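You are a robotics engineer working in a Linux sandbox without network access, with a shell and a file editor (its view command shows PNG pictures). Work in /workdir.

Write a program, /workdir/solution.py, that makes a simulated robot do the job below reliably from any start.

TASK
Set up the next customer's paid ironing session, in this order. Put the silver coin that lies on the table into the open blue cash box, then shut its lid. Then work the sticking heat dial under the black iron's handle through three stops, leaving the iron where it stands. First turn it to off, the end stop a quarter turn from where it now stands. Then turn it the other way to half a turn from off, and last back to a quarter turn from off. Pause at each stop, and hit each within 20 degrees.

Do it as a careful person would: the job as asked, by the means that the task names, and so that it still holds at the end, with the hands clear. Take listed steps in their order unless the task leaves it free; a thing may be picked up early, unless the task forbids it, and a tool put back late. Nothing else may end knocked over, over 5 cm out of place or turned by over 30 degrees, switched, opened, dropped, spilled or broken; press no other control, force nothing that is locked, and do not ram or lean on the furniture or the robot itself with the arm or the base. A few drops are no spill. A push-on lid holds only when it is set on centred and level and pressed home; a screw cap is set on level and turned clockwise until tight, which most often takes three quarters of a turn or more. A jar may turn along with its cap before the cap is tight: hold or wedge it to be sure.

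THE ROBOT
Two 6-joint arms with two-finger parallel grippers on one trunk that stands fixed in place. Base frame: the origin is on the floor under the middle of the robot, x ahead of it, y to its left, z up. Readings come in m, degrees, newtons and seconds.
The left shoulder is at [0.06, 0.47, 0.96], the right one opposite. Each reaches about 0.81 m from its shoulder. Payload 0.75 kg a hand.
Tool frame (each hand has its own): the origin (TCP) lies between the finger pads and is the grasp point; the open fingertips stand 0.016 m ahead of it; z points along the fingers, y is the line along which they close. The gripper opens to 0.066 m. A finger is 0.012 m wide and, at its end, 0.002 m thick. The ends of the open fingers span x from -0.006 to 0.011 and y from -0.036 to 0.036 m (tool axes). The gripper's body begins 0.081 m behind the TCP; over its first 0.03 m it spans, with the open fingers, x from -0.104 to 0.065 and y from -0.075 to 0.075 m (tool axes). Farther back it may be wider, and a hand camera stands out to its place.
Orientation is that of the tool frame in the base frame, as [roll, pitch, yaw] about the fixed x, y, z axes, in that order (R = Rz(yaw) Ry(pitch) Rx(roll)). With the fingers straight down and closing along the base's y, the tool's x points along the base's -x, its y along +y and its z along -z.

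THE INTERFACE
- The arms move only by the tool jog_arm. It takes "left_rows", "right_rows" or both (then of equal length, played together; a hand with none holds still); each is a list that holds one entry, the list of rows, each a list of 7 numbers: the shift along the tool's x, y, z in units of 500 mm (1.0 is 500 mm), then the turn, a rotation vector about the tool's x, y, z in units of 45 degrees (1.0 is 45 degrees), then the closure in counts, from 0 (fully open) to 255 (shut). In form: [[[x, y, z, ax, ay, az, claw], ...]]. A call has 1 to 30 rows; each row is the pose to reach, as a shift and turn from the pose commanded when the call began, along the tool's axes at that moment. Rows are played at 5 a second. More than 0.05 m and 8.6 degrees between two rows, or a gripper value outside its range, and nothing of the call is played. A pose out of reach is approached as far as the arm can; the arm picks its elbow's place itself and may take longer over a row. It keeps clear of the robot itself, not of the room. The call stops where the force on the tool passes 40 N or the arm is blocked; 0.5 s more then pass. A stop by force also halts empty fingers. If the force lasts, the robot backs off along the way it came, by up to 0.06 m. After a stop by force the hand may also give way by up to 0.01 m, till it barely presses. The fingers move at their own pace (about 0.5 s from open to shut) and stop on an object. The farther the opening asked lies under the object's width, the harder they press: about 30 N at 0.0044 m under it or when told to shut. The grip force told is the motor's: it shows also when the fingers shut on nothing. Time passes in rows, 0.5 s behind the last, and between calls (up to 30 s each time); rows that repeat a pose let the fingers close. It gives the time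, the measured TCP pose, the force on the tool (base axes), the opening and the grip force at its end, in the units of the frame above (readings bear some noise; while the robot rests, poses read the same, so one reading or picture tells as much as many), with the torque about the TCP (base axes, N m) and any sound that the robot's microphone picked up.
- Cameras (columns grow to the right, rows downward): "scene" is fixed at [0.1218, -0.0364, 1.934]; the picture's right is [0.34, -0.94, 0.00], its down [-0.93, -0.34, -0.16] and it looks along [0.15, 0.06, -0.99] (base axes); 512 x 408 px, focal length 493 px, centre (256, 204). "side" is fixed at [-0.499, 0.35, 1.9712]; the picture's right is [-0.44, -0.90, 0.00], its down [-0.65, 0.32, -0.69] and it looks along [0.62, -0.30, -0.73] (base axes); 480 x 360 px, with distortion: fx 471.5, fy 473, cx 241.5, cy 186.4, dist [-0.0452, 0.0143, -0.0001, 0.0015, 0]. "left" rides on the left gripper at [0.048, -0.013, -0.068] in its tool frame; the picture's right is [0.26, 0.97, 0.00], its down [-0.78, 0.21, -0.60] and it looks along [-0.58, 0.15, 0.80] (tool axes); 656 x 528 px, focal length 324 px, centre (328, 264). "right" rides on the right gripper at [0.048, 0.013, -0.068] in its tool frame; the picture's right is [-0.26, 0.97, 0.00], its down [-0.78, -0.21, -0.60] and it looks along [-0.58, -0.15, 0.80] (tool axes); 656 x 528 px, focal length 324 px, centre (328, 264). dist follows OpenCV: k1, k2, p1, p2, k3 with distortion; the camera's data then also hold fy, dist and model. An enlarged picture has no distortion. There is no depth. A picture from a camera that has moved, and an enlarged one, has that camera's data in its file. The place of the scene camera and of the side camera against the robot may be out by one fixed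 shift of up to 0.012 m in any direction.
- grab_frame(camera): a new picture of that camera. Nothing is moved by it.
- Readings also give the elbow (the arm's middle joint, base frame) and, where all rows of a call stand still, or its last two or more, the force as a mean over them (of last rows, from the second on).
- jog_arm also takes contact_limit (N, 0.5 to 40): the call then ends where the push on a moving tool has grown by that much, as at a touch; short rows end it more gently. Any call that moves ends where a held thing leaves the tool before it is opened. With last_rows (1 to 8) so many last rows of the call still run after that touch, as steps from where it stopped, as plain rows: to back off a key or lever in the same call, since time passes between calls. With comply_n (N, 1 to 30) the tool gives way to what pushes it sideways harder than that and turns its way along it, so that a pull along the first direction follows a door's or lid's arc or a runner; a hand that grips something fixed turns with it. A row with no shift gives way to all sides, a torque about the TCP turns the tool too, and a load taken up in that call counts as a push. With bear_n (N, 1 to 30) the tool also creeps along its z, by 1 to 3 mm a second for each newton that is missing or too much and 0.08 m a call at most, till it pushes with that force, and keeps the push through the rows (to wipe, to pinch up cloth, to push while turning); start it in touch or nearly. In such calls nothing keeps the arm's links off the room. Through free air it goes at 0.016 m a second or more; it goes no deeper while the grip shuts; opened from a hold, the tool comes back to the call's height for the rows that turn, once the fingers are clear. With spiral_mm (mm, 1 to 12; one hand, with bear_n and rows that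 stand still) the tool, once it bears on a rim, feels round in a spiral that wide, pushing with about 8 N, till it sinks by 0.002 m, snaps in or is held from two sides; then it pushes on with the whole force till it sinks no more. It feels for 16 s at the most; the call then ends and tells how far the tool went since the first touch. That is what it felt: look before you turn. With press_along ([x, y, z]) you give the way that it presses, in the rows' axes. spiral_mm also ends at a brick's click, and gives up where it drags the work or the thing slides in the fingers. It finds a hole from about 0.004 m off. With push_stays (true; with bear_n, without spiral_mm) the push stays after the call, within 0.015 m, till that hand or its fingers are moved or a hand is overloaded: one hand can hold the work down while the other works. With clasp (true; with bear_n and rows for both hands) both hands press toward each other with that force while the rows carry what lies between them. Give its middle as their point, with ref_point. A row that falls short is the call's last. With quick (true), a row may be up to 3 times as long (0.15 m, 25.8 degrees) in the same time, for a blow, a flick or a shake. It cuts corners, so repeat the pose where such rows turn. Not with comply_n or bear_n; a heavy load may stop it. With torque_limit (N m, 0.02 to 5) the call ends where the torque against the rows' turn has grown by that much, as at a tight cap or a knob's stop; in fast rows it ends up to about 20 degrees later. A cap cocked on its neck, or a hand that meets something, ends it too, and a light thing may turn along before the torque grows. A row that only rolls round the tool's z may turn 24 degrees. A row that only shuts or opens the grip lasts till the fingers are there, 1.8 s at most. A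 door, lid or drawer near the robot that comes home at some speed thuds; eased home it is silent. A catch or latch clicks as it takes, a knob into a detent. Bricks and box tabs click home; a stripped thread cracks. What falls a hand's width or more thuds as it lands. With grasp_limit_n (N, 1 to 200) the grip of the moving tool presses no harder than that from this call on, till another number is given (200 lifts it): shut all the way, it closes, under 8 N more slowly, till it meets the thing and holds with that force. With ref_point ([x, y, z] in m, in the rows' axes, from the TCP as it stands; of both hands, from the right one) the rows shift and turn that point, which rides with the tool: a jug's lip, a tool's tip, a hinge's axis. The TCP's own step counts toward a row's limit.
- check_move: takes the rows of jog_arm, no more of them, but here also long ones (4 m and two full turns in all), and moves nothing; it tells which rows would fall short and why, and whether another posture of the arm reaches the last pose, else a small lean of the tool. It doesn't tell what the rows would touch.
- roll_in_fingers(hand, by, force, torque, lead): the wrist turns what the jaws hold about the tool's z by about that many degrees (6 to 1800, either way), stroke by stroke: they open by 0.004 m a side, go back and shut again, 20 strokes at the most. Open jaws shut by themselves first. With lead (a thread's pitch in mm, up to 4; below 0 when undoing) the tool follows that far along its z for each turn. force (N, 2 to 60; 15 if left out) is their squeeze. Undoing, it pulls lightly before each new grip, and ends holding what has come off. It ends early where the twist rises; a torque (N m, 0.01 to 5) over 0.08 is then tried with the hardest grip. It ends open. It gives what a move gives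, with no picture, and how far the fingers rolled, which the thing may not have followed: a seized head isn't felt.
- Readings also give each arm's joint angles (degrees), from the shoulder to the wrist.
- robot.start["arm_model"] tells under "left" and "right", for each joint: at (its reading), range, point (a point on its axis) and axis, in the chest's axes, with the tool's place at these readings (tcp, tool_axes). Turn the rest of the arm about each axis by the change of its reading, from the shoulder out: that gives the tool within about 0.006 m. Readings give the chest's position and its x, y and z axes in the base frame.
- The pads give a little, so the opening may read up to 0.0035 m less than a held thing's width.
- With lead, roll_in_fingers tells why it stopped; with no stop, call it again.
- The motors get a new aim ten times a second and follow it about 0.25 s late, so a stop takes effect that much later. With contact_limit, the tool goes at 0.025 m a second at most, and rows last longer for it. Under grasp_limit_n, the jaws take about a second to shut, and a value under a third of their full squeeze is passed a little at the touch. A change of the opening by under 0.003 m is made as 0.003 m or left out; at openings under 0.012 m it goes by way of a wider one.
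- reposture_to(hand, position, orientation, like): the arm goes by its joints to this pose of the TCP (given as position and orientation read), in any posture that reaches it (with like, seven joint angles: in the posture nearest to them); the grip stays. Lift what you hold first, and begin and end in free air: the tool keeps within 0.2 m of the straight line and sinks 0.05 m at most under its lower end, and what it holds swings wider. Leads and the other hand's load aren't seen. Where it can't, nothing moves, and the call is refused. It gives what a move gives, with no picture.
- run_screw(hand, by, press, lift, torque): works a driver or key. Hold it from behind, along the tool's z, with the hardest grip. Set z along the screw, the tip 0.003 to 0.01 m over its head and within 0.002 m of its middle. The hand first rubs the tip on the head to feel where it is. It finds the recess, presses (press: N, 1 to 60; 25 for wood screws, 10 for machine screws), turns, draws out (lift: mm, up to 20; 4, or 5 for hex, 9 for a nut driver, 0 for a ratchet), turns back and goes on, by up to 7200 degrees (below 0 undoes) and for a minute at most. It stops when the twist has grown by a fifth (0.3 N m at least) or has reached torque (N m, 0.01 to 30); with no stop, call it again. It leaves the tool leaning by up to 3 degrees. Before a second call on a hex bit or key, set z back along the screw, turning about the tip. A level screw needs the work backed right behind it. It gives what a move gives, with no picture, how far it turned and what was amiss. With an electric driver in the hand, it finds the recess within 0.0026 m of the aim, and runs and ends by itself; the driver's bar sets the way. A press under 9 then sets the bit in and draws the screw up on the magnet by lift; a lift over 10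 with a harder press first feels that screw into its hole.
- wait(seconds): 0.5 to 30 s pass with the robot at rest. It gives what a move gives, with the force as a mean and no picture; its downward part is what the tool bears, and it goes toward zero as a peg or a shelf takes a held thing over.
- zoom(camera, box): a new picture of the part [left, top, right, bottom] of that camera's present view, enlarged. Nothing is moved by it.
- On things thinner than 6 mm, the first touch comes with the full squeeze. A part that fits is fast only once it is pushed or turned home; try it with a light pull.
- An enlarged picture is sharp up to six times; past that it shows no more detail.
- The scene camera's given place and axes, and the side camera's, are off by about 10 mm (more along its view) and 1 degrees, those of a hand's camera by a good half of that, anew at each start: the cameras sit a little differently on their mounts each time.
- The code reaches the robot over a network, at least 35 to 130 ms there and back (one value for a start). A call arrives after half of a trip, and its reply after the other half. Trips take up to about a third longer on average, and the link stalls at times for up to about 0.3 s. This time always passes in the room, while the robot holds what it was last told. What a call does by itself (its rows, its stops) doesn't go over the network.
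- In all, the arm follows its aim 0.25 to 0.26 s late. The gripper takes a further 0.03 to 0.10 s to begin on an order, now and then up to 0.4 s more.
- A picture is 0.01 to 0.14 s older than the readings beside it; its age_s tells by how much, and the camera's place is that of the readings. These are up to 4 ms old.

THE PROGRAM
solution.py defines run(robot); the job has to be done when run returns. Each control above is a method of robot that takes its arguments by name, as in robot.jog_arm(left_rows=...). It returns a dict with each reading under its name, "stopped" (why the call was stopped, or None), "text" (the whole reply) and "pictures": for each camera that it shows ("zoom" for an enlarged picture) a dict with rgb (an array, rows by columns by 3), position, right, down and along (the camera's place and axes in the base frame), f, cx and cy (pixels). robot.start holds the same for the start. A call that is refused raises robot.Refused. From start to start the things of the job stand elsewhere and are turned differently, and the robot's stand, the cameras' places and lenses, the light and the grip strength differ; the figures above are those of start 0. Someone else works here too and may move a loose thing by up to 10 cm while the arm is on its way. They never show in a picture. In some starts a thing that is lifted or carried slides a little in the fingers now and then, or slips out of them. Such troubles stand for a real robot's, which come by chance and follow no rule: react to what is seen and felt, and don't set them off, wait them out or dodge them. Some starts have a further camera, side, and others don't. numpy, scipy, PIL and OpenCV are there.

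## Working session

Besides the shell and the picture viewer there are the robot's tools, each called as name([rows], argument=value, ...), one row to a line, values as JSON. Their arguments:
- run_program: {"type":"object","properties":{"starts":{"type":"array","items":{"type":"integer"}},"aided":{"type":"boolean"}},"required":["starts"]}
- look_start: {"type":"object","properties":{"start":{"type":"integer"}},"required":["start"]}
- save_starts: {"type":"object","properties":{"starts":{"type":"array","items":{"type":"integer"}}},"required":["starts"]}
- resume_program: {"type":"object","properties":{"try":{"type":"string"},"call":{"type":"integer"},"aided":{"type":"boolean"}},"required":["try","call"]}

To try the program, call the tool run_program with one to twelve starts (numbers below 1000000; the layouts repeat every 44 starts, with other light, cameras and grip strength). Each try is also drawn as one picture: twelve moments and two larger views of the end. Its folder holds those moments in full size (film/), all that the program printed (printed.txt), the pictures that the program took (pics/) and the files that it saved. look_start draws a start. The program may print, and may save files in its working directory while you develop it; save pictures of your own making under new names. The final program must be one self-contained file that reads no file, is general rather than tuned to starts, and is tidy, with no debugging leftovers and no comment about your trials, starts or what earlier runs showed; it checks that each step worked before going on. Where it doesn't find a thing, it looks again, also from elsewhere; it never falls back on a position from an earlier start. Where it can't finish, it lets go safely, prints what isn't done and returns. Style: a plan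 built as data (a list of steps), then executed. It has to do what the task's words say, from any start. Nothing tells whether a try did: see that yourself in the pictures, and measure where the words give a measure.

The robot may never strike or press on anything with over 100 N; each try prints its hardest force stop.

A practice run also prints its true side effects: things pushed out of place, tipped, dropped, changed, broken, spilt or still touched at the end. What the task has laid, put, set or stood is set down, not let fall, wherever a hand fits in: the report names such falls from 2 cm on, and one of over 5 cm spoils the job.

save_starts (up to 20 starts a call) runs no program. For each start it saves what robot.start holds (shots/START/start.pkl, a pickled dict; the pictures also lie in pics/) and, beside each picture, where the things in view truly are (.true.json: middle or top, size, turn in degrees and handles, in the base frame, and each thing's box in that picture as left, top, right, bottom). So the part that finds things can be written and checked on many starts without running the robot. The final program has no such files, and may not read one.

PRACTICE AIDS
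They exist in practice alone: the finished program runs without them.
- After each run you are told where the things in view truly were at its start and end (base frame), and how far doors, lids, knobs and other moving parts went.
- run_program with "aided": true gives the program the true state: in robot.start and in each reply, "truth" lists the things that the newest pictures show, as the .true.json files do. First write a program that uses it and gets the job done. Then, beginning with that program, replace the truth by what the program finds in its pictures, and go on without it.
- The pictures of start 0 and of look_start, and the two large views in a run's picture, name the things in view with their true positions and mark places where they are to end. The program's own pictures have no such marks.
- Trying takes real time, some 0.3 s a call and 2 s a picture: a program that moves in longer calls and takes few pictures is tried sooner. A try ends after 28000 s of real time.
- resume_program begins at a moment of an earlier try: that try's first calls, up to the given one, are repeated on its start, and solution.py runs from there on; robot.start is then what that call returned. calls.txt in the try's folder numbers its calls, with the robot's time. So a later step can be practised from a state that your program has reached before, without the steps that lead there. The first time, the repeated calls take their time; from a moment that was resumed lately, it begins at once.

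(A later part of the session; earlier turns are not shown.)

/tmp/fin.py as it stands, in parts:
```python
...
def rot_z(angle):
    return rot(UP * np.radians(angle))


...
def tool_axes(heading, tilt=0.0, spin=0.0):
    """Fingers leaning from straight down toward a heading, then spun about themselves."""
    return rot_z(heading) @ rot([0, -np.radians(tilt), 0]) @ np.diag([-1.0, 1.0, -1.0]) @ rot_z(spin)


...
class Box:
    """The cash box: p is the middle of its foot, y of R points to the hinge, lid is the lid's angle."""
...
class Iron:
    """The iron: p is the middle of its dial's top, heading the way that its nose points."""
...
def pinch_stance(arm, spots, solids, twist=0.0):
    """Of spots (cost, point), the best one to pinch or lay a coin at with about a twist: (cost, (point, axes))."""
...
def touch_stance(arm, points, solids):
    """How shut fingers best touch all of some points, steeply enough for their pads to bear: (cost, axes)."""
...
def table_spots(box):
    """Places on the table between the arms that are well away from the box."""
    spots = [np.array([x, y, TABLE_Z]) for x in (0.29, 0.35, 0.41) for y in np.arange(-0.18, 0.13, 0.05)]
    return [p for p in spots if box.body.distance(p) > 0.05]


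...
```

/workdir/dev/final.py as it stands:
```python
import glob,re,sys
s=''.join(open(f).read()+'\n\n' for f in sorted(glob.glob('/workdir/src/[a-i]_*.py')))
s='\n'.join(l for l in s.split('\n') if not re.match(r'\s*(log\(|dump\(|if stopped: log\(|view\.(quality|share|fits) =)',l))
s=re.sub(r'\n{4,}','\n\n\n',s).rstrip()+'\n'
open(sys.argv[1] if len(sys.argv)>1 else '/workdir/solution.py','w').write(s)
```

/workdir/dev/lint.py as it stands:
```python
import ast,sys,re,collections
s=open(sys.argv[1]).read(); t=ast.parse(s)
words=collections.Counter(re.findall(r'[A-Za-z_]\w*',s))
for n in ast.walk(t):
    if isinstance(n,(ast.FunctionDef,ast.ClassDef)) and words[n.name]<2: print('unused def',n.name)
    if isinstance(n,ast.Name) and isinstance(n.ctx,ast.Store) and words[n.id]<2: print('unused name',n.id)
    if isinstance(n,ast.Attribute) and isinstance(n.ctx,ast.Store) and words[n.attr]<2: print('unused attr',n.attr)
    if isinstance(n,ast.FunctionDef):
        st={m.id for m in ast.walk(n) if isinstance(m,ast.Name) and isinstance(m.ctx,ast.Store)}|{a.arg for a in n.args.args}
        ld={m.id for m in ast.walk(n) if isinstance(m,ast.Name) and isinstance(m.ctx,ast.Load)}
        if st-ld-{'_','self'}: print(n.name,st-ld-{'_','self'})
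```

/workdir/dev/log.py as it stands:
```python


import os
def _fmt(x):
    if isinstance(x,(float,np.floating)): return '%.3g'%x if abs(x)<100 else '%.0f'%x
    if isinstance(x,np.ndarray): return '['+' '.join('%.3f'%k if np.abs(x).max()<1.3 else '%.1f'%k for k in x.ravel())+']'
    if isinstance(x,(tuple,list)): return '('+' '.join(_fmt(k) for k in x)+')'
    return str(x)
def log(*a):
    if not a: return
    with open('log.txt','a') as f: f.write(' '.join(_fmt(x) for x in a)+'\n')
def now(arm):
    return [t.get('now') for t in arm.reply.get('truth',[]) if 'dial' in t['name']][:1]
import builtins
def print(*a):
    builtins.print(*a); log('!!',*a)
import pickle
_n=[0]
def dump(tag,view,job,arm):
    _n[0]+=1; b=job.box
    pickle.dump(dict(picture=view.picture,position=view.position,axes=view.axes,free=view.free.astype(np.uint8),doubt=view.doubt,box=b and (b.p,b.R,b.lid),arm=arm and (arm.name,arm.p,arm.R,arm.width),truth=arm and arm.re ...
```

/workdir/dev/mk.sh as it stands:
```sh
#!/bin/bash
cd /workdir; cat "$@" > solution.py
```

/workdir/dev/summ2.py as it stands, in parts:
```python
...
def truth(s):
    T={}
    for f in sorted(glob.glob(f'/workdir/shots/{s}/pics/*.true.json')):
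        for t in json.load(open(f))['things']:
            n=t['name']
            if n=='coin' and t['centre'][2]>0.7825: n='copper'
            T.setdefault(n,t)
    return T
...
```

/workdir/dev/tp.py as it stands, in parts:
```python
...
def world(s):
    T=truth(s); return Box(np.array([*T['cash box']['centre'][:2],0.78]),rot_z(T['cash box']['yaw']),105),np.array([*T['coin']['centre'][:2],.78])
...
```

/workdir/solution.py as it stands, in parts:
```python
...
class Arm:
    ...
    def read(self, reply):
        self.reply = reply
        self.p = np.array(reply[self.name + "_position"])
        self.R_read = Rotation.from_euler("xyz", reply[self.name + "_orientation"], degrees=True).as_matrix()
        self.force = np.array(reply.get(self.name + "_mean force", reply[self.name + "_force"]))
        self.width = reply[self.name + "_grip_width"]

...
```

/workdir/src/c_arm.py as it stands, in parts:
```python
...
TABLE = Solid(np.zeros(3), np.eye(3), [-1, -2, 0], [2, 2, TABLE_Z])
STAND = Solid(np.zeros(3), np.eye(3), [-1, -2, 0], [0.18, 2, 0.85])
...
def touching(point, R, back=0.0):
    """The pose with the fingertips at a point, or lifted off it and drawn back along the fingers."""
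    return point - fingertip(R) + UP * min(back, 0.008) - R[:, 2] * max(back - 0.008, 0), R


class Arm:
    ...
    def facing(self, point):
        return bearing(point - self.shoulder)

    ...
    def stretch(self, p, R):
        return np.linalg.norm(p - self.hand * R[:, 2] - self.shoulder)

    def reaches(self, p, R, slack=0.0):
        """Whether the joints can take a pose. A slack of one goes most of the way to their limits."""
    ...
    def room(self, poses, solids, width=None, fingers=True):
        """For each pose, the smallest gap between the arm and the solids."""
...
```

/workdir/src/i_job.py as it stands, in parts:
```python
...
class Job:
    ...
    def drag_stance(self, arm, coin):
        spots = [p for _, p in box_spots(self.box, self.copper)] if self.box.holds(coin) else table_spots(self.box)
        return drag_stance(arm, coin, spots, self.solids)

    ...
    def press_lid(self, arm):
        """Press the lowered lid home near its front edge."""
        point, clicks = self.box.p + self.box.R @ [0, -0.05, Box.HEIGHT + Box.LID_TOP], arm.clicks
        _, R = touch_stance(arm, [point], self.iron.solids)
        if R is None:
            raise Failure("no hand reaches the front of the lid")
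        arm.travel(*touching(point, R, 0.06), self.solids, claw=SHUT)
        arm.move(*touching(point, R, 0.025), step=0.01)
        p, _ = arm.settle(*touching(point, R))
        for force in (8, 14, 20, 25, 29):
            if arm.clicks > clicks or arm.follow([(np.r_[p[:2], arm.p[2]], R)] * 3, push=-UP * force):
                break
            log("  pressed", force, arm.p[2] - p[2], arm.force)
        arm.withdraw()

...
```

```bash
cd /workdir && cat src/d_dial.py src/g_iron.py
```

```text
# ---------------------------------------------------------------- reading the dial

# The dial's frame has its origin in the middle of its top and x through SILK; all words read along y.
DIAL_Z = 0.836
DIAL_WORDS = {"SILK": (15.9, 0, 5.0), "COTTON": (-15.9, 0, 2.8),  # middle and letter height, mm
              "OFF": (0, 16.0, 4.0), "WOOL": (0, -15.9, 2.48)}
GLYPHS = {"O": (0.06, 1.01, 1.13), "F": (0.1, 0.73, 0.89), "S": (0.04, 0.87, 0.97), "I": (0.1, 0.21, 0.4),
          "L": (0.1, 0.75, 0.89), "K": (0.1, 0.94, 1.05), "W": (0, 1.37, 1.37), "C": (0.06, 0.95, 1.05),
          "T": (0.02, 0.86, 0.89), "N": (0.1, 0.85, 1.05)}  # bearing, width and advance, in letter heights
LETTER_PX = 40


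def word_bitmap(word, softness):
    """A word in sans-serif capitals, blurred by softness (mm), and the size of its pixels (mm)."""
    h = LETTER_PX
    bitmap, x = np.zeros((2 * h, int(sum(GLYPHS[c][2] for c in word) * h) + h), np.float32), 0.5
    for letter in word:
        lead, width, advance = GLYPHS[letter]
        sheet = cv2.putText(np.zeros((200, 200), np.uint8), letter, (20, 150), cv2.FONT_HERSHEY_SIMPLEX, 4, 255, 17)
        u, v, du, dv = cv2.boundingRect(sheet)
        left, width = round((x + lead) * h), round(width * h)
        bitmap[h // 2:h // 2 + h, left:left + width] = cv2.resize(
            sheet[v:v + dv, u:u + du], (width, h), interpolation=cv2.INTER_AREA) / 255
        x += advance
    pixel = DIAL_WORDS[word][2] / h
    return blur(bitmap, softness / pixel), pixel


def word_samples(word, softness):
    """Points of the dial's top around a word, and the ink there with zero mean and unit norm."""
    bitmap, pixel = word_bitmap(word, softness)
    stride = max(1, round(max(softness, 0.25) / pixel))
    v, u = (k.ravel() for k in np.mgrid[0:bitmap.shape[0]:stride, 0:bitmap.shape[1]:stride])
    x, y, _ = DIAL_WORDS[word]
    height, width = bitmap.shape
    points = np.stack([x + (v + 0.5 - height / 2) * pixel, y + (u + 0.5 - width / 2) * pixel, 0 * v], -1)
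    return points / 1000, unit(bitmap[v, u] - bitmap[v, u].mean())


def dial_template(step):
    n = int(24 / step)
    x, y = np.meshgrid(np.arange(-n, n + 1) * step, np.arange(n, -n - 1, -1) * step)
    template = 0
    for word, (wx, wy, _) in DIAL_WORDS.items():
        bitmap, pixel = word_bitmap(word, step)
        template = template + sample(bitmap, np.stack([y - wy, x - wx], -1) / pixel + np.array(bitmap.shape[::-1]) / 2)
    return template - blur(template, 5)


def white_ink(view, radius):
    """How much each pixel stands out as a bright stroke thinner than twice the radius (pixels)."""
    grey = blur(view.rgb.min(2), 0.7)
    ground = cv2.morphologyEx(grey, cv2.MORPH_OPEN, disc(radius))
    return np.tanh((grey - ground) / (0.6 * ground + 15))


def find_dial(view, guess, radius):
    """The pose of the dial's top from the words printed on it, or None."""
    per_mm = view.scale(guess) / 1000
    ink, template = white_ink(view, per_mm), dial_template(0.5)
    n, candidates = len(template) // 2, []
    for depth in (0.92, 1, 1.08):
        middle = view.position + (guess - view.position) * depth
        plan, points = view.from_above(blur(ink, 0.4 * per_mm), middle, radius + 0.025, 0.0005)
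        for yaw in range(0, 360, 5):
            turned = cv2.warpAffine(template, cv2.getRotationMatrix2D((n, n), yaw, 1), template.shape)
            _, peak, _, (u, v) = cv2.minMaxLoc(cv2.matchTemplate(plan, turned, cv2.TM_CCORR))
            candidates.append((peak, yaw, points[v + n, u + n]))
    levels = [(softness, blur(ink, 0.8 * softness * per_mm), [word_samples(w, softness) for w in DIAL_WORDS])
              for softness in (0.6, 0.3, 0.15)]
    tried, best = [], (1.0, None)
    for _, yaw, middle in sorted(candidates, key=lambda c: -c[0]):
        sight = unit(middle - view.position)
        if any(abs(wrap(yaw - a)) < 15 and np.linalg.norm(np.cross(sight, middle - m)) < 0.004 for a, m in tried):
            continue
        tried.append((yaw, middle))
        across = unit(np.cross(sight, UP))
        basis = np.array([across * 0.0005, np.cross(sight, across) * 0.0005, sight * 0.004])

        def pose(x):
            return middle + x[:3] @ basis, rot([x[4] * 0.03, x[5] * 0.03, 0]) @ rot_z(yaw + 2 * x[3])

        def cost(x):
            (p, R), total = pose(x), 0.005 * (x[4] ** 2 + x[5] ** 2)
            for points, pattern in words:
                seen = view.sample(image, p + points @ R.T)
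                seen -= seen.mean()
                total -= (max(seen @ pattern, 0) / (np.linalg.norm(seen) + 0.01 * np.sqrt(len(seen)))) ** 2
            return total

        x = np.zeros(6)
        for softness, image, words in levels:
            x = polish(cost, x, 2 * softness).x
        best = max(best, (-cost(x), pose(x)), key=lambda b: b[0])
        if best[0] > 1.5 or len(tried) == 4:
            break
    view.quality = best[0]
    return best[1]




# ---------------------------------------------------------------- finding the iron

class Iron:
    """The iron: p is the middle of its dial's top, heading the way that its nose points."""
    HANDLE_Z, LABEL_AHEAD = 0.888, 0.055

    def __init__(self, p, heading):
        self.p, self.heading, self.R = p, heading, rot_z(heading)
        self.solids = [Solid(p, self.R, [-0.107, -0.056, -0.056], [0.137, 0.056, -0.006]),
                       Solid(p, self.R, [-0.107, -0.016, 0.026], [0.08, 0.016, 0.052]),
                       Solid(p, self.R, [-0.107, -0.045, -0.01], [-0.075, 0.045, 0.052]),
                       Solid(p, self.R, [0.04, -0.02, -0.01], [0.085, 0.02, 0.052])]


def patch(x0, x1, y0, y1, z=0):
    x, y = np.meshgrid(np.linspace(x0, x1, 6), np.linspace(y0, y1, 3))
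    return np.stack([x.ravel(), y.ravel(), np.full(x.size, z)], -1) / 1000


IRON_PATCHES = np.array([  # mm from the label's middle: label, its dark border, handle, cord sleeve, chrome sides
    *(patch(x, x + 16, y, y + 2) for x in (-18, 2) for y in (-6, 4)),
    patch(-20, 20, 11, 13), patch(-20, 20, -13, -11), patch(26, 30, -6, 6), patch(-33, -27, -7, 7),
    patch(-125, -35, -9, 9), patch(-125, -121, -45, -25, -12),
    *(patch(-110, 20, y, y + 16, -80) for y in (-50, 34))])


def find_irons(view, middle, half):
    """Where a white label sits on the end of a black handle: [(score, iron)], best first."""
    step, found = 0.002, []
    middle = np.r_[middle[:2], Iron.HANDLE_Z]
    pixels = step * view.scale(middle)
    smooth = blur(view.rgb, max(0.4 * pixels, 0.3)) + 20
    white, tint = np.sqrt(smooth.min(2) / 275), np.log(smooth.max(2) / smooth.min(2))
    busy = np.minimum(blur(np.abs(white - blur(white, 2 * pixels)), 3 * pixels), 0.08)
    layers = np.dstack([white, np.clip(tint - 0.2, 0, 0.3), busy, np.ones_like(white)]) * view.free[..., None]
    plan, points = view.from_above(layers, middle, half, step)
    lumps = blur(cv2.morphologyEx(plan[..., 0], cv2.MORPH_TOPHAT, disc(7)) * (plan[..., 0] > 0.6), 2.5)
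    peaks = np.argwhere((lumps > 0.08) & (lumps == cv2.dilate(lumps, disc(5))))
    shifts = np.array([(x, y, 0) for x in np.arange(-14, 15, 2) for y in np.arange(-4, 5, 2)]) / 1000
    headings = np.arange(0, 360, 4)
    spots = np.einsum("hij,spkj->hspki", np.array([rot_z(h) for h in headings]), shifts[:, None, None] + IRON_PATCHES)
    for v, u in sorted(peaks, key=lambda peak: -lumps[tuple(peak)])[:12]:
        white, tint, busy, shown = np.moveaxis(view.sample(layers, points[v, u] + spots).mean(-2), -1, 0)
        label, border = white[..., :4], white[..., 4:8] + 1 - shown[..., 4:8]
        score = (label.min(-1) + label.mean(-1) - border.max(-1) - border.mean(-1) + white[..., 9] - white[..., 8]
                 - 2 * tint[..., 8] + shown[..., 8] + 5 * busy[..., 10:].max(-1) - 1)
        h, s = np.unravel_index(score.argmax(), score.shape)
        dial = points[v, u] + rot_z(headings[h]) @ (shifts[s] - [Iron.LABEL_AHEAD, 0, 0])
        found.append((score[h, s], Iron(np.r_[dial[:2], DIAL_Z], headings[h])))
    return sorted(found, key=lambda iron: -iron[0])
```

```bash
cd /workdir && sed -i 's/for force in (8, 14, 20, 25, 29):/for force in (8, 14, 20, 25):/' src/i_job.py && python3 dev/final.py && python3 dev/lint.py solution.py; awk 'length>120' solution.py; python3 -c "import ast;ast.parse(open('solution.py').read())"; md5sum solution.py; ls runs | grep -c "start10[0-9][0-9]"
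```

```text
fe3384cf597faaa36a8432c88ffff40b  solution.py
0
```

run_program(starts=[1000,1001,1002,1003,1004,1005,1006,1007,1008,1009,1010,1011])

```text
start 1000: the program ran to its end; ended at 295 s after 175 calls; force stops 0; side effects: none; picture: runs/055_start1000/film.png
truly, at the start (base frame, m): coin middle [0.444, 0.08, 0.781], turned 34.0 degrees; cash box middle [0.354, 0.358, 0.806], turned -108.0 degrees; cash box lid middle [0.478, 0.319, 0.914], turned to 105.0 degrees (shut 0.0, open 105.0); iron's heat dial middle [0.574, -0.254, 0.832], turned to 90.0 degrees (shut 0.0, open 270.0); coin middle [0.376, 0.411, 0.785], turned -98.0 degrees
truly, at the end (base frame, m): coin middle [0.342, 0.332, 0.785], turned -88.0 degrees; cash box middle [0.354, 0.358, 0.806], turned -108.0 degrees; cash box lid middle [0.352, 0.359, 0.856], turned to -0.0 degrees (shut 0.0, open 105.0); iron's heat dial middle [0.574, -0.254, 0.832], turned to 89.5 degrees (shut 0.0, open 270.0); coin middle [0.376, 0.411, 0.785], turned -98.0 degrees
truly, parts that move: cash box lid turns from 0 (shut) to 105 (open) degrees: 105 at the start, -0 to 105 on the way, -0 at the end; iron's heat dial turns from 0 (shut) to 270 (open) degrees: 90 at the start, -0 to 180.5 on the way, 89.5 at the end
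Done.

start 1001: the program ran to its end; ended at 391 s after 218 calls; force stops 0; side effects: none; picture: runs/055_start1001/film.png
truly, at the start (base frame, m): coin middle [0.411, -0.096, 0.781], turned -19.0 degrees; cash box middle [0.432, 0.098, 0.806], turned -60.0 degrees; cash box lid middle [0.545, 0.163, 0.914], turned to 105.0 degrees (shut 0.0, open 105.0); iron's heat dial middle [0.611, -0.235, 0.832], turned to 90.0 degrees (shut 0.0, open 270.0); coin middle [0.408, 0.15, 0.785], turned -51.0 degrees
truly, at the end (base frame, m): coin middle [0.425, 0.096, 0.785], turned -28.0 degrees; cash box middle [0.432, 0.098, 0.806], turned -60.0 degrees; cash box lid middle [0.43, 0.097, 0.856], turned to -0.0 degrees (shut 0.0, open 105.0); iron's heat dial middle [0.614, -0.235, 0.832], turned to 89.3 degrees (shut 0.0, open 270.0)
truly, parts that move: cash box lid turns from 0 (shut) to 105 (open) degrees: 105 at the start, -0 to 105 on the way, -0 at the end; iron's heat dial turns from 0 (shut) to 270 (open) degrees: 90 at the start, -0 to 176.2 on the way, 89.3 at the end
Trying to put the coin into the cash box: the coin is not where it was.
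Done.

start 1002: the program ran to its end; ended at 319 s after 160 calls; force stops 0; side effects: none; picture: runs/055_start1002/film.png
truly, at the start (base frame, m): coin middle [0.418, -0.183, 0.781], turned -174.0 degrees; cash box middle [0.412, 0.159, 0.806], turned 83.0 degrees; cash box lid middle [0.283, 0.174, 0.914], turned to 105.0 degrees (shut 0.0, open 105.0); iron's heat dial middle [0.571, -0.268, 0.832], turned to 90.0 degrees (shut 0.0, open 270.0); coin middle [0.4, 0.103, 0.785], turned 93.0 degrees
truly, at the end (base frame, m): coin middle [0.404, 0.133, 0.785], turned -154.0 degrees; cash box middle [0.412, 0.159, 0.806], turned 83.0 degrees; cash box lid middle [0.414, 0.159, 0.856], turned to -0.0 degrees (shut 0.0, open 105.0); iron's heat dial middle [0.571, -0.268, 0.832], turned to 90.0 degrees (shut 0.0, open 270.0)
truly, parts that move: cash box lid turns from 0 (shut) to 105 (open) degrees: 105 at the start, -0 to 105 on the way, -0 at the end; iron's heat dial turns from 0 (shut) to 270 (open) degrees: 90 at the start, 90 to 90 on the way, 90 at the end
Trying to put the coin into the cash box: no hand fits in at the coin.
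Trying to turn the dial to off: the dial is not to be seen.
Trying to turn the dial to off: the dial is not to be seen.
Trying to turn the dial to off: the dial is not to be seen.
Not done: turn the dial to off; turn the dial to half a turn from off; turn the dial back to a quarter turn from off; take the hands clear.

start 1003: the program ran to its end; ended at 434 s after 90 calls; force stops 0; side effects: none; picture: runs/055_start1003/film.png
truly, at the start (base frame, m): coin middle [0.474, 0.088, 0.781], turned -171.0 degrees; cash box middle [0.338, 0.23, 0.806], turned -105.0 degrees; cash box lid middle [0.464, 0.197, 0.914], turned to 105.0 degrees (shut 0.0, open 105.0); iron's heat dial middle [0.628, -0.166, 0.832], turned to 90.0 degrees (shut 0.0, open 270.0); coin middle [0.358, 0.284, 0.785], turned -96.0 degrees
truly, at the end (base frame, m): coin middle [0.474, 0.088, 0.781], turned -171.0 degrees; cash box middle [0.338, 0.23, 0.806], turned -105.0 degrees; cash box lid middle [0.464, 0.197, 0.914], turned to 105.0 degrees (shut 0.0, open 105.0); iron's heat dial middle [0.628, -0.166, 0.832], turned to 90.0 degrees (shut 0.0, open 270.0)
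truly, parts that move: cash box lid turns from 0 (shut) to 105 (open) degrees: 105 at the start, 105 to 105 on the way, 105 at the end; iron's heat dial turns from 0 (shut) to 270 (open) degrees: 90 at the start, 90 to 90 on the way, 90 at the end
Trying to put the coin into the cash box: no hand fits in at the coin.
Trying to put the coin into the cash box: no hand fits in at the coin.
Trying to put the coin into the cash box: no hand fits in at the coin.
Trying to put the coin into the cash box: no hand fits in at the coin.
Trying to put the coin into the cash box: no hand fits in at the coin.
Trying to put the coin into the cash box: no hand fits in at the coin.
Trying to put the coin into the cash box: no hand fits in at the coin.
Trying to put the coin into the cash box: no hand fits in at the coin.
Trying to put the coin into the cash box: no hand fits in at the coin.
Trying to put the coin into the cash box: no hand fits in at the coin.
Not done: put the coin into the cash box; shut the lid; turn the dial to off; turn the dial to half a turn from off; turn the dial back to a quarter turn from off; take the hands clear.

start 1004: the program ran to its end; ended at 323 s after 204 calls; force stops 0; side effects: none; picture: runs/055_start1004/film.png
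truly, at the start (base frame, m): coin middle [0.383, -0.082, 0.781], turned 66.0 degrees; cash box middle [0.385, 0.277, 0.806], turned 85.0 degrees; cash box lid middle [0.255, 0.287, 0.914], turned to 105.0 degrees (shut 0.0, open 105.0); iron's heat dial middle [0.586, -0.231, 0.832], turned to 90.0 degrees (shut 0.0, open 270.0); coin middle [0.375, 0.22, 0.785], turned 95.0 degrees
truly, at the end (base frame, m): coin middle [0.383, 0.279, 0.785], turned 112.0 degrees; cash box middle [0.385, 0.277, 0.806], turned 85.0 degrees; cash box lid middle [0.387, 0.277, 0.856], turned to -0.0 degrees (shut 0.0, open 105.0); iron's heat dial middle [0.596, -0.226, 0.832], turned to 95.8 degrees (shut 0.0, open 270.0)
truly, parts that move: cash box lid turns from 0 (shut) to 105 (open) degrees: 105 at the start, -0 to 105 on the way, -0 at the end; iron's heat dial turns from 0 (shut) to 270 (open) degrees: 90 at the start, -0 to 183.7 on the way, 95.8 at the end
Done.

start 1005: the program ran to its end; ended at 314 s after 197 calls; force stops 0; side effects: none; picture: runs/055_start1005/film.png
truly, at the start (base frame, m): coin middle [0.311, -0.174, 0.781], turned 43.0 degrees; cash box middle [0.383, 0.144, 0.806], turned 41.0 degrees; cash box lid middle [0.297, 0.242, 0.914], turned to 105.0 degrees (shut 0.0, open 105.0); iron's heat dial middle [0.59, -0.322, 0.832], turned to 90.0 degrees (shut 0.0, open 270.0); coin middle [0.336, 0.11, 0.785], turned 51.0 degrees
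truly, at the end (base frame, m): coin middle [0.381, 0.145, 0.785], turned 74.0 degrees; cash box middle [0.383, 0.144, 0.806], turned 41.0 degrees; cash box lid middle [0.384, 0.142, 0.856], turned to -0.0 degrees (shut 0.0, open 105.0); iron's heat dial middle [0.591, -0.322, 0.832], turned to 91.8 degrees (shut 0.0, open 270.0)
truly, parts that move: cash box lid turns from 0 (shut) to 105 (open) degrees: 105 at the start, -0 to 105 on the way, -0 at the end; iron's heat dial turns from 0 (shut) to 270 (open) degrees: 90 at the start, 0.1 to 176.3 on the way, 91.8 at the end
Done.

start 1006: the program ran to its end; ended at 292 s after 172 calls; force stops 0; side effects: none; picture: runs/055_start1006/film.png
truly, at the start (base frame, m): coin middle [0.317, 0.016, 0.781], turned 174.0 degrees; cash box middle [0.345, 0.314, 0.806], turned -112.0 degrees; cash box lid middle [0.465, 0.264, 0.914], turned to 105.0 degrees (shut 0.0, open 105.0); iron's heat dial middle [0.616, -0.236, 0.832], turned to 90.0 degrees (shut 0.0, open 270.0); coin middle [0.372, 0.365, 0.785], turned -103.0 degrees; iron rest middle [0.56, 0.55, 0.793], turned -90.0 degrees
truly, at the end (base frame, m): coin middle [0.331, 0.292, 0.785], turned 164.0 degrees; cash box middle [0.345, 0.314, 0.806], turned -112.0 degrees; cash box lid middle [0.343, 0.315, 0.856], turned to -0.0 degrees (shut 0.0, open 105.0); iron's heat dial middle [0.616, -0.236, 0.832], turned to 92.5 degrees (shut 0.0, open 270.0)
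truly, parts that move: cash box lid turns from 0 (shut) to 105 (open) degrees: 105 at the start, -0 to 105 on the way, -0 at the end; iron's heat dial turns from 0 (shut) to 270 (open) degrees: 90 at the start, -0 to 179.4 on the way, 92.5 at the end
Done.

start 1007: the program ran to its end; ended at 274 s after 178 calls; force stops 0; side effects: none; picture: runs/055_start1007/film.png
truly, at the start (base frame, m): coin middle [0.366, -0.04, 0.781], turned 82.0 degrees; cash box middle [0.403, 0.137, 0.806], turned 5.0 degrees; cash box lid middle [0.391, 0.266, 0.914], turned to 105.0 degrees (shut 0.0, open 105.0); iron's heat dial middle [0.605, -0.197, 0.832], turned to 90.0 degrees (shut 0.0, open 270.0); coin middle [0.345, 0.137, 0.785], turned 15.0 degrees
truly, at the end (base frame, m): coin middle [0.395, 0.134, 0.785], turned 66.0 degrees; cash box middle [0.403, 0.137, 0.806], turned 5.0 degrees; cash box lid middle [0.403, 0.135, 0.856], turned to -0.0 degrees (shut 0.0, open 105.0); iron's heat dial middle [0.605, -0.197, 0.832], turned to 92.1 degrees (shut 0.0, open 270.0)
truly, parts that move: cash box lid turns from 0 (shut) to 105 (open) degrees: 105 at the start, -0 to 105 on the way, -0 at the end; iron's heat dial turns from 0 (shut) to 270 (open) degrees: 90 at the start, -0 to 177.5 on the way, 92.1 at the end
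Done.

start 1008: the program ran to its end; ended at 286 s after 161 calls; force stops 0; side effects: none; picture: runs/055_start1008/film.png
truly, at the start (base frame, m): coin middle [0.371, -0.195, 0.781], turned 146.0 degrees; cash box middle [0.411, 0.05, 0.806], turned -163.0 degrees; cash box lid middle [0.449, -0.074, 0.914], turned to 105.0 degrees (shut 0.0, open 105.0); iron's heat dial middle [0.617, -0.328, 0.832], turned to 90.0 degrees (shut 0.0, open 270.0); coin middle [0.467, 0.062, 0.785], turned -154.0 degrees
truly, at the end (base frame, m): coin middle [0.347, 0.026, 0.785], turned -147.0 degrees; cash box middle [0.411, 0.05, 0.806], turned -163.0 degrees; cash box lid middle [0.41, 0.052, 0.856], turned to -0.0 degrees (shut 0.0, open 105.0); iron's heat dial middle [0.621, -0.327, 0.832], turned to 89.3 degrees (shut 0.0, open 270.0)
truly, parts that move: cash box lid turns from 0 (shut) to 105 (open) degrees: 105 at the start, -0 to 105 on the way, -0 at the end; iron's heat dial turns from 0 (shut) to 270 (open) degrees: 90 at the start, 1.3 to 174.2 on the way, 89.3 at the end
Done.

start 1009: the program ran to its end; ended at 275 s after 169 calls; force stops 0; side effects: none; picture: runs/055_start1009/film.png
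truly, at the start (base frame, m): coin middle [0.32, -0.159, 0.781], turned -114.0 degrees; cash box middle [0.324, 0.213, 0.806], turned -64.0 degrees; cash box lid middle [0.441, 0.27, 0.914], turned to 105.0 degrees (shut 0.0, open 105.0); iron's heat dial middle [0.57, -0.203, 0.832], turned to 90.0 degrees (shut 0.0, open 270.0); coin middle [0.304, 0.267, 0.785], turned -55.0 degrees; iron middle [0.574, -0.218, 0.834], turned -76.0 degrees
truly, at the end (base frame, m): coin middle [0.328, 0.187, 0.785], turned -164.0 degrees; cash box middle [0.324, 0.213, 0.806], turned -64.0 degrees; cash box lid middle [0.322, 0.212, 0.856], turned to -0.0 degrees (shut 0.0, open 105.0); iron's heat dial middle [0.572, -0.203, 0.832], turned to 85.9 degrees (shut 0.0, open 270.0)
truly, parts that move: cash box lid turns from 0 (shut) to 105 (open) degrees: 105 at the start, -0 to 105 on the way, -0 at the end; iron's heat dial turns from 0 (shut) to 270 (open) degrees: 90 at the start, -0 to 186.2 on the way, 85.9 at the end
Done.

start 1010: the program ran to its end; ended at 300 s after 184 calls; force stops 0; side effects: none; picture: runs/055_start1010/film.png
truly, at the start (base frame, m): coin middle [0.419, -0.098, 0.781], turned -82.0 degrees; cash box middle [0.359, 0.197, 0.806], turned -23.0 degrees; cash box lid middle [0.41, 0.316, 0.914], turned to 105.0 degrees (shut 0.0, open 105.0); iron's heat dial middle [0.572, -0.178, 0.832], turned to 90.0 degrees (shut 0.0, open 270.0); coin middle [0.308, 0.224, 0.785], turned -14.0 degrees; iron middle [0.581, -0.189, 0.834], turned -53.0 degrees
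truly, at the end (base frame, m): coin middle [0.386, 0.19, 0.785], turned -117.0 degrees; cash box middle [0.359, 0.197, 0.806], turned -23.0 degrees; cash box lid middle [0.358, 0.195, 0.856], turned to -0.0 degrees (shut 0.0, open 105.0); iron's heat dial middle [0.573, -0.177, 0.832], turned to 86.4 degrees (shut 0.0, open 270.0)
truly, parts that move: cash box lid turns from 0 (shut) to 105 (open) degrees: 105 at the start, -0 to 105 on the way, -0 at the end; iron's heat dial turns from 0 (shut) to 270 (open) degrees: 90 at the start, 2.2 to 177.3 on the way, 86.4 at the end
Trying to put the coin into the cash box: the coin is not where it was.
Done.

start 1011: the program ran to its end; ended at 321 s after 190 calls; force stops 0; side effects: none; picture: runs/055_start1011/film.png
truly, at the start (base frame, m): coin middle [0.348, -0.146, 0.781], turned -12.0 degrees; cash box middle [0.387, 0.14, 0.806], turned 7.0 degrees; cash box lid middle [0.372, 0.269, 0.914], turned to 105.0 degrees (shut 0.0, open 105.0); iron's heat dial middle [0.583, -0.232, 0.832], turned to 90.0 degrees (shut 0.0, open 270.0); coin middle [0.329, 0.138, 0.785], turned 16.0 degrees
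truly, at the end (base frame, m): coin middle [0.361, 0.178, 0.785], turned -33.0 degrees; cash box middle [0.387, 0.14, 0.806], turned 7.0 degrees; cash box lid middle [0.387, 0.138, 0.856], turned to -0.0 degrees (shut 0.0, open 105.0); iron's heat dial middle [0.587, -0.231, 0.832], turned to 96.1 degrees (shut 0.0, open 270.0)
truly, parts that move: cash box lid turns from 0 (shut) to 105 (open) degrees: 105 at the start, -0 to 105 on the way, -0 at the end; iron's heat dial turns from 0 (shut) to 270 (open) degrees: 90 at the start, 1.6 to 179.2 on the way, 96.1 at the end
Trying to put the coin into the cash box: the coin is not where it was.
Trying to put the coin into the cash box: no hand fits in at the coin.
Done.
```

```bash
cd /workdir && cp solution.py dev/final_v1.py && dev/mk.sh src/[a-i]_*.py dev/log.py && python3 - <<'EOF'
from PIL import Image
import glob
fs=sorted(glob.glob('/workdir/runs/055_start1002/pics/*zoom.png')); print([f[-12:] for f in fs])
fs=fs[:2]+fs[-12:-2]
ims=[Image.open(f).resize((400,322)) for f in fs]
W=Image.new('RGB',(400*4,322*((len(ims)+3)//4)))
for i,m in enumerate(ims): W.paste(m,(400*(i%4),322*(i//4)))
W.save('/workdir/dev/t.png')
EOF
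```

```text
['011_zoom.png', '012_zoom.png', '014_zoom.png', '019_zoom.png', '023_zoom.png', '025_zoom.png', '038_zoom.png', '042_zoom.png', '044_zoom.png', '048_zoom.png', '053_zoom.png', '064_zoom.png', '071_zoom.png', '079_zoom.png', '082_zoom.png', '086_zoom.png', '089_zoom.png', '095_zoom.png', '105_zoom.png', '111_zoom.png', '115_zoom.png', '119_zoom.png', '123_zoom.png', '128_zoom.png', '133_zoom.png', '143_zoom.png', '165_zoom.png', '167_zoom.png', '169_zoom.png', '172_zoom.png', '174_zoom.png', '176_zoom.png', '178_zoom.png', '180_zoom.png', '183_zoom.png', '185_zoom.png', '187_zoom.png', '189_zoom.png']
```

View /workdir/dev/t.png

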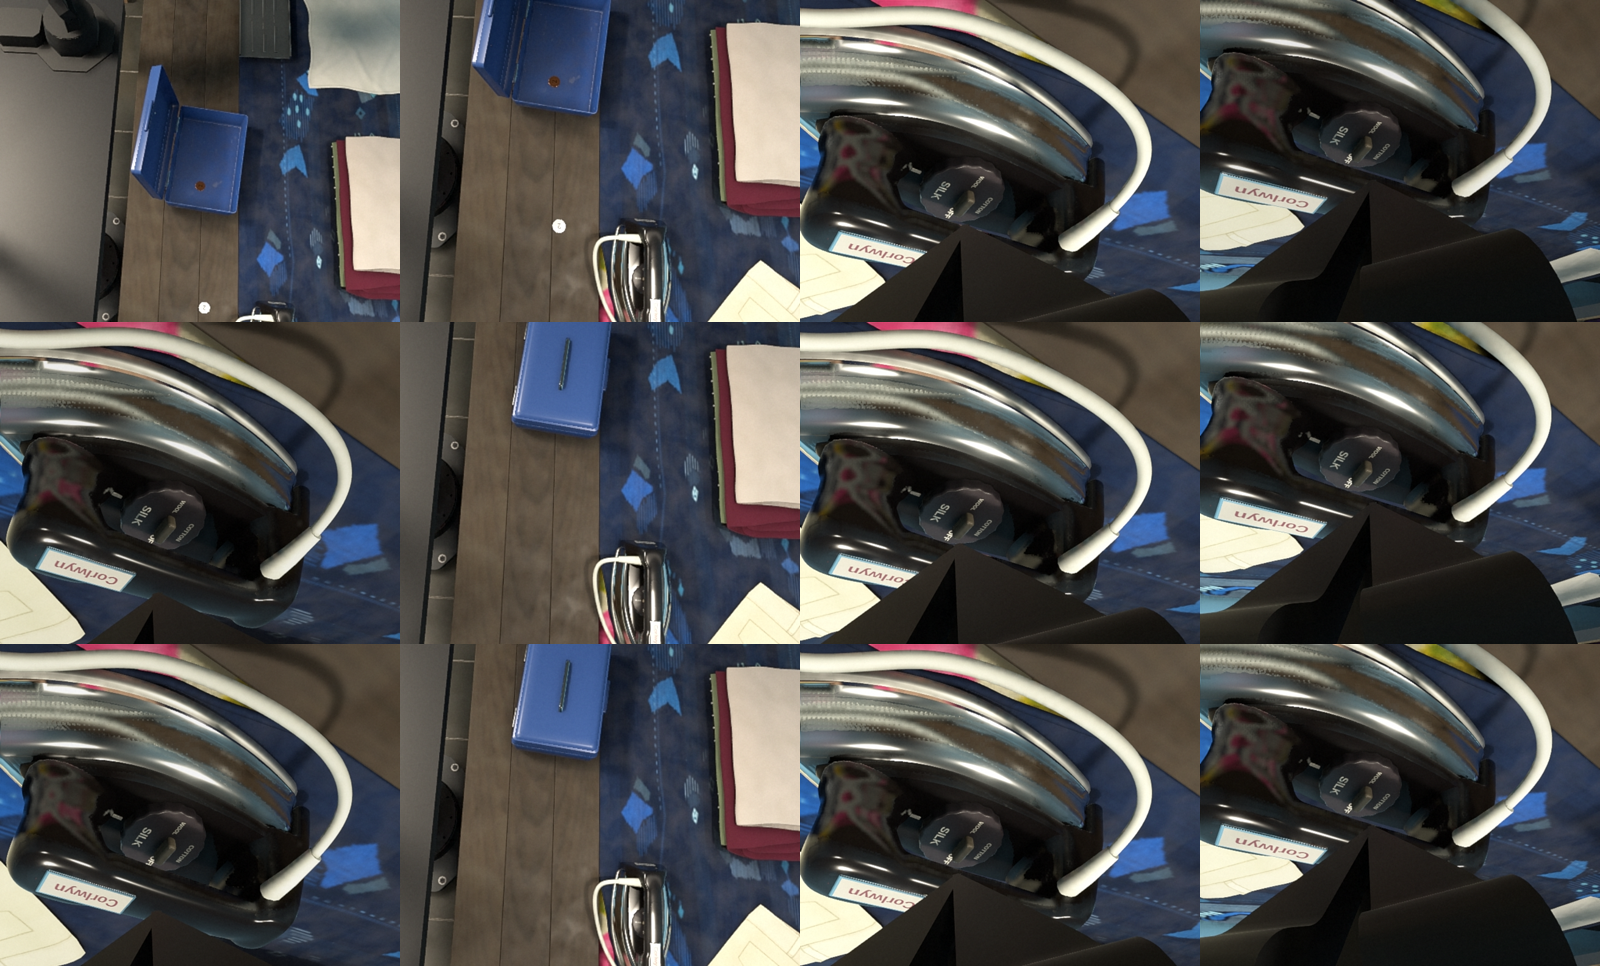

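run_program(starts=[1002,1003], aided=true)

```text
start 1002: the program ran to its end; ended at 357 s after 187 calls; force stops 0; side effects: none; picture: runs/056_start1002/film.png
truly, at the start (base frame, m): coin middle [0.418, -0.183, 0.781], turned -174.0 degrees; cash box middle [0.412, 0.159, 0.806], turned 83.0 degrees; cash box lid middle [0.283, 0.174, 0.914], turned to 105.0 degrees (shut 0.0, open 105.0); iron's heat dial middle [0.571, -0.268, 0.832], turned to 90.0 degrees (shut 0.0, open 270.0); coin middle [0.4, 0.103, 0.785], turned 93.0 degrees
truly, at the end (base frame, m): coin middle [0.402, 0.13, 0.785], turned -126.0 degrees; cash box middle [0.412, 0.159, 0.806], turned 83.0 degrees; cash box lid middle [0.414, 0.159, 0.856], turned to -0.0 degrees (shut 0.0, open 105.0); iron's heat dial middle [0.571, -0.268, 0.832], turned to 90.0 degrees (shut 0.0, open 270.0)
truly, parts that move: cash box lid turns from 0 (shut) to 105 (open) degrees: 105 at the start, -0 to 105 on the way, -0 at the end; iron's heat dial turns from 0 (shut) to 270 (open) degrees: 90 at the start, 90 to 90 on the way, 90 at the end
Trying to put the coin into the cash box: the coin is not where it was.
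Trying to put the coin into the cash box: the left arm was stopped: stopped in row 3 (left hand): the held thing left the tool; the commanded pose is now the measured one.
Trying to put the coin into the cash box: the fingers missed the coin.
Trying to turn the dial to off: the dial is not to be seen.
Trying to turn the dial to off: the dial is not to be seen.
Trying to turn the dial to off: the dial is not to be seen.
Not done: turn the dial to off; turn the dial to half a turn from off; turn the dial back to a quarter turn from off; take the hands clear.

start 1003: the program ran to its end; ended at 408 s after 87 calls; force stops 0; side effects: none; picture: runs/056_start1003/film.png
truly, at the start (base frame, m): coin middle [0.474, 0.088, 0.781], turned -171.0 degrees; cash box middle [0.338, 0.23, 0.806], turned -105.0 degrees; cash box lid middle [0.464, 0.197, 0.914], turned to 105.0 degrees (shut 0.0, open 105.0); iron's heat dial middle [0.628, -0.166, 0.832], turned to 90.0 degrees (shut 0.0, open 270.0); coin middle [0.358, 0.284, 0.785], turned -96.0 degrees
truly, at the end (base frame, m): coin middle [0.474, 0.088, 0.781], turned -171.0 degrees; cash box middle [0.338, 0.23, 0.806], turned -105.0 degrees; cash box lid middle [0.464, 0.197, 0.914], turned to 105.0 degrees (shut 0.0, open 105.0); iron's heat dial middle [0.628, -0.166, 0.832], turned to 90.0 degrees (shut 0.0, open 270.0)
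truly, parts that move: cash box lid turns from 0 (shut) to 105 (open) degrees: 105 at the start, 105 to 105 on the way, 105 at the end; iron's heat dial turns from 0 (shut) to 270 (open) degrees: 90 at the start, 90 to 90 on the way, 90 at the end
Trying to put the coin into the cash box: no hand fits in at the coin.
Trying to put the coin into the cash box: no hand fits in at the coin.
Trying to put the coin into the cash box: no hand fits in at the coin.
Trying to put the coin into the cash box: no hand fits in at the coin.
Trying to put the coin into the cash box: no hand fits in at the coin.
Trying to put the coin into the cash box: no hand fits in at the coin.
Trying to put the coin into the cash box: no hand fits in at the coin.
Trying to put the coin into the cash box: no hand fits in at the coin.
Trying to put the coin into the cash box: no hand fits in at the coin.
Trying to put the coin into the cash box: no hand fits in at the coin.
Not done: put the coin into the cash box; shut the lid; turn the dial to off; turn the dial to half a turn from off; turn the dial back to a quarter turn from off; take the hands clear.
```

```bash
cd /workdir && grep "iron\|dial\|mount" runs/056_start1002/log.txt | head -24; echo; head -40 runs/056_start1003/log.txt; cat dev/td.py | head -50
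```

```text
mount left [48.1 -12.9 -64.3] 1
mount left [48.2 -12.8 -64.3] 1
mount right [49.5 14.0 -72.0] 1
mount right [49.4 13.9 -72.0] 1
iron [0.533 -0.264 0.836] 296 0.716
iron [0.533 -0.264 0.836] 296 0.712
!! Trying to turn the dial to off: the dial is not to be seen.
iron [0.533 -0.264 0.836] 296 0.713
!! Trying to turn the dial to off: the dial is not to be seen.
iron [0.533 -0.262 0.836] 296 0.802
!! Trying to turn the dial to off: the dial is not to be seen.
!! Not done: turn the dial to off; turn the dial to half a turn from off; turn the dial back to a quarter turn from off; take the hands clear.

mount left [49.4 -19.7 -76.5] 0.987
mount left [49.5 -19.7 -76.6] 0.987
mount right [45.8 11.0 -57.7] 1
mount right [45.7 11.2 -57.6] 1
box [0.328 0.229 0.780] -105 105 79.3
iron [0.616 -0.171 0.836] 96 1.06
candidate 0.229 [0.462 0.084 0.782]
  cost left inf 31.7
  cost right 149 inf
inspect right (-106 105) (58 58 58)
  box [0.333 0.234 0.780] [-4.0 -2.2 0.0] 3
  ring [0.471 0.094 0.776] [-3.2 -1.8 0.0]
pinch right inf None [0.098 0.170 -0.030]
!! Trying to put the coin into the cash box: no hand fits in at the coin.
  cost left inf 33.9
  cost right inf inf
inspect left (-107 105) (71 70 70)
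  box [0.339 0.227 0.780] [1.6 -0.7 0.0] 4
  no ring ((0.148 [0.469 0.101 0.778]))
box [0.328 0.229 0.780] -105 105 79.7
candidate 0.223 [0.462 0.084 0.782]
  cost left inf 31.6
  cost right 149 inf
inspect right (-105 105) (58 58 58)
  box [0.333 0.234 0.780] [-3.7 -2.4 0.0] 3
  ring [0.471 0.095 0.779] [-3.4 -1.3 0.0]
pinch right inf None [0.098 0.170 -0.028]
!! Trying to put the coin into the cash box: no hand fits in at the coin.
  cost left inf 33.9
  cost right inf inf
inspect left (-107 105) (71 70 70)
  box [0.340 0.227 0.780] [1.5 -0.7 0.0] 4
  no ring ((0.181 [0.513 0.090 0.745]))
box [0.328 0.229 0.780] -105 105 80.1
candidate 0.224 [0.462 0.084 0.782]
  cost left inf 31.6
  cost right 149 inf
inspect left (-107 105) (71 71 71)
  box [0.340 0.227 0.780] [1.6 -0.5 0.0] 4
  ring [0.469 0.070 0.781] [2.0 -0.9 0.0]
from tp import *
for s in [int(k) for k in sys.argv[1:]]:
    box,C=world(s); t=time.time(); o=''
    for a in arms:
        c,R=touch_stance(a,[C],box.solids)
        o+=' %s touch %.0f'%(a.name,c)
        if R is not None: o+=' tilt %.0f off %.0f room %.0f'%(np.degrees(np.arccos(-R[2,2])),wrap(bearing(R[:,2])-a.facing(C)),1e3*a.room([touching(C,R)],box.solids,width=0)[0])
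    print(s,o,'%.1fs'%(time.time()-t))
```

```bash
cd /workdir/dev && grep -h "pinch\|drag\|cost" ../runs/0*_start35/log.txt ../runs/0*_start79/log.txt 2>/dev/null | head; cat > e25.py <<'EOF'
from tp import *
box=Box(np.array([0.333,0.234,0.78]),rot_z(-106),105); iron=Iron(np.array([0.616,-0.171,0.836]),96); C=np.array([0.471,0.094,0.776]); S=box.solids+iron.solids
for a in arms:
    print(a.name,'pinch',pinch_stance(a,[(0,C)],S)[0],'touch',touch_stance(a,[C],S)[0],'drag',drag_stance(a,C,table_spots(box),S)[0])
    o=[]
    for tilt in range(0,61,4):
        best=(-1,)
        for off in range(-180,180,10):
            for tw in range(-150,151,15):
                R=tool_axes(a.facing(C)+off,tilt,off-tw); P=[touching(C,R,b) for b in (0,.03,.06,.09)]
                if all(a.reaches(*p) for p in P):
                    best=max(best,(round(a.room(P,S,width=0).min()*1e3),off,tw,round(a.stretch(*P[0]),3),round(a.room(P[:1],[TABLE,STAND],fingers=False)[0]*1e3)))
        print('  ',tilt,best)
EOF
python3 e25.py; cat ti.py | head -30
```

```text
  cost left inf 32.4
  cost right 119 inf
pinch right inf None
drag right 140 [-0.023 -0.077 0.000]
  cost left 56.2 33.9
  cost right 36.9 inf
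pinch left inf None
  cost left inf 33.6
  cost right 119 inf
pinch right inf None
left pinch inf touch inf drag inf
   0 (-1,)
   4 (-1,)
   8 (-1,)
   12 (-1,)
   16 (-1,)
   20 (-1,)
   24 (-1,)
   28 (-1,)
   32 (-1,)
   36 (-1,)
   40 (-1,)
   44 (-1,)
   48 (-1,)
   52 (-1,)
   56 (-1,)
   60 (-1,)
right pinch inf touch inf drag inf
   0 (-1,)
   4 (-1,)
   8 (-1,)
   12 (-1,)
   16 (-1,)
   20 (-1,)
   24 (-1,)
   28 (-1,)
   32 (-1,)
   36 (10, 30, 105, np.float64(0.59), 35)
   40 (16, 30, 105, np.float64(0.58), 27)
   44 (25, 40, 105, np.float64(0.588), 22)
   48 (27, 40, 105, np.float64(0.582), 14)
   52 (25, 40, -135, np.float64(0.581), -20)
   56 (26, 30, -30, np.float64(0.559), 0)
   60 (27, 30, 75, np.float64(0.547), -6)
from tb import *
E=[]
for s in list(range(44))+[44,45,88,89,132]:
    d=pickle.load(open(f'/workdir/shots/{s}/start.pkl','rb')); v=View(d['pictures']['scene']); C=np.array(truth(s)["iron's heat dial"]['centre'])
    t=time.time(); f=find_irons(v,np.array([0.5,0,0]),0.55); t=time.time()-t
    sc,i=f[0]; e=i.R.T@(i.p-C)*1e3
    other=[a for a,j in f if np.linalg.norm(j.p-i.p)>0.03]
    print(s,'BAD' if np.linalg.norm(e)>50 else '','%.1f/%.1f'%(sc,other[0]),e[:2].round(0),wrap(i.heading),end=' | ')
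    if np.linalg.norm(e)<50:E.append(e)
print(np.mean(E,0),t)
```

```bash
cd /workdir/dev && cat > e26.py <<'EOF'
from tp import *
from multiprocessing import Pool
def iron_of(s):
    T=truth(s); return Iron(np.array([*T["iron's heat dial"]['centre'][:2],0.836]),90)
def one(s):
    box,C=world(s); S=box.solids+iron_of(s).solids; o=[]
    for a in arms:
        c=pinch_stance(a,[(0,C)],S)[0]; d=drag_stance(a,C,table_spots(box),S)[0] if c>60 else 0
        o+=[c,d]
    return s,np.round(o)
if __name__=='__main__':
    with Pool(2) as p:
        for s,o in p.map(one,range(1,44)):
            if min(o[0],o[2])>45: print(s,o,world(s)[1])
EOF
time python3 e26.py; python3 ti.py 2>&1 | tr '|' '\n' | awk '{print $1,$2,$3,$NF}' | sort -k2 -n | head -12 | tr '\n' ';'
```

```text
1 [ inf  inf 106.  45.] [0.46  0.048 0.78 ]
22 [70. 52. 50.  0.] [0.3  0.04 0.78]
24 [101. 115.  80.  47.] [0.302 0.08  0.78 ]
26 [ 92. 131.  50.   0.] [0.292 0.035 0.78 ]
35 [inf inf inf inf] [0.474 0.088 0.78 ]
[-0.0181 -1.5837 4. 1.0846004486083984;41 0.9/0.5 [-18. -76;16 1.0/0.7 [25. 96;35 1.0/0.8 [ 100;88 1.0/0.8 [33. 88;25 1.1/0.7 [-7. 92;31 1.1/0.7 [-18. 92;43 1.1/0.6 [-1. -64;0 1.2/0.6 [ 88;17 1.2/0.9 [ 96;20 1.2/0.8 [ 120;26 1.2/0.7 [-22. 92;
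real	0m17.944s
user	0m32.271s
sys	0m0.087s
```

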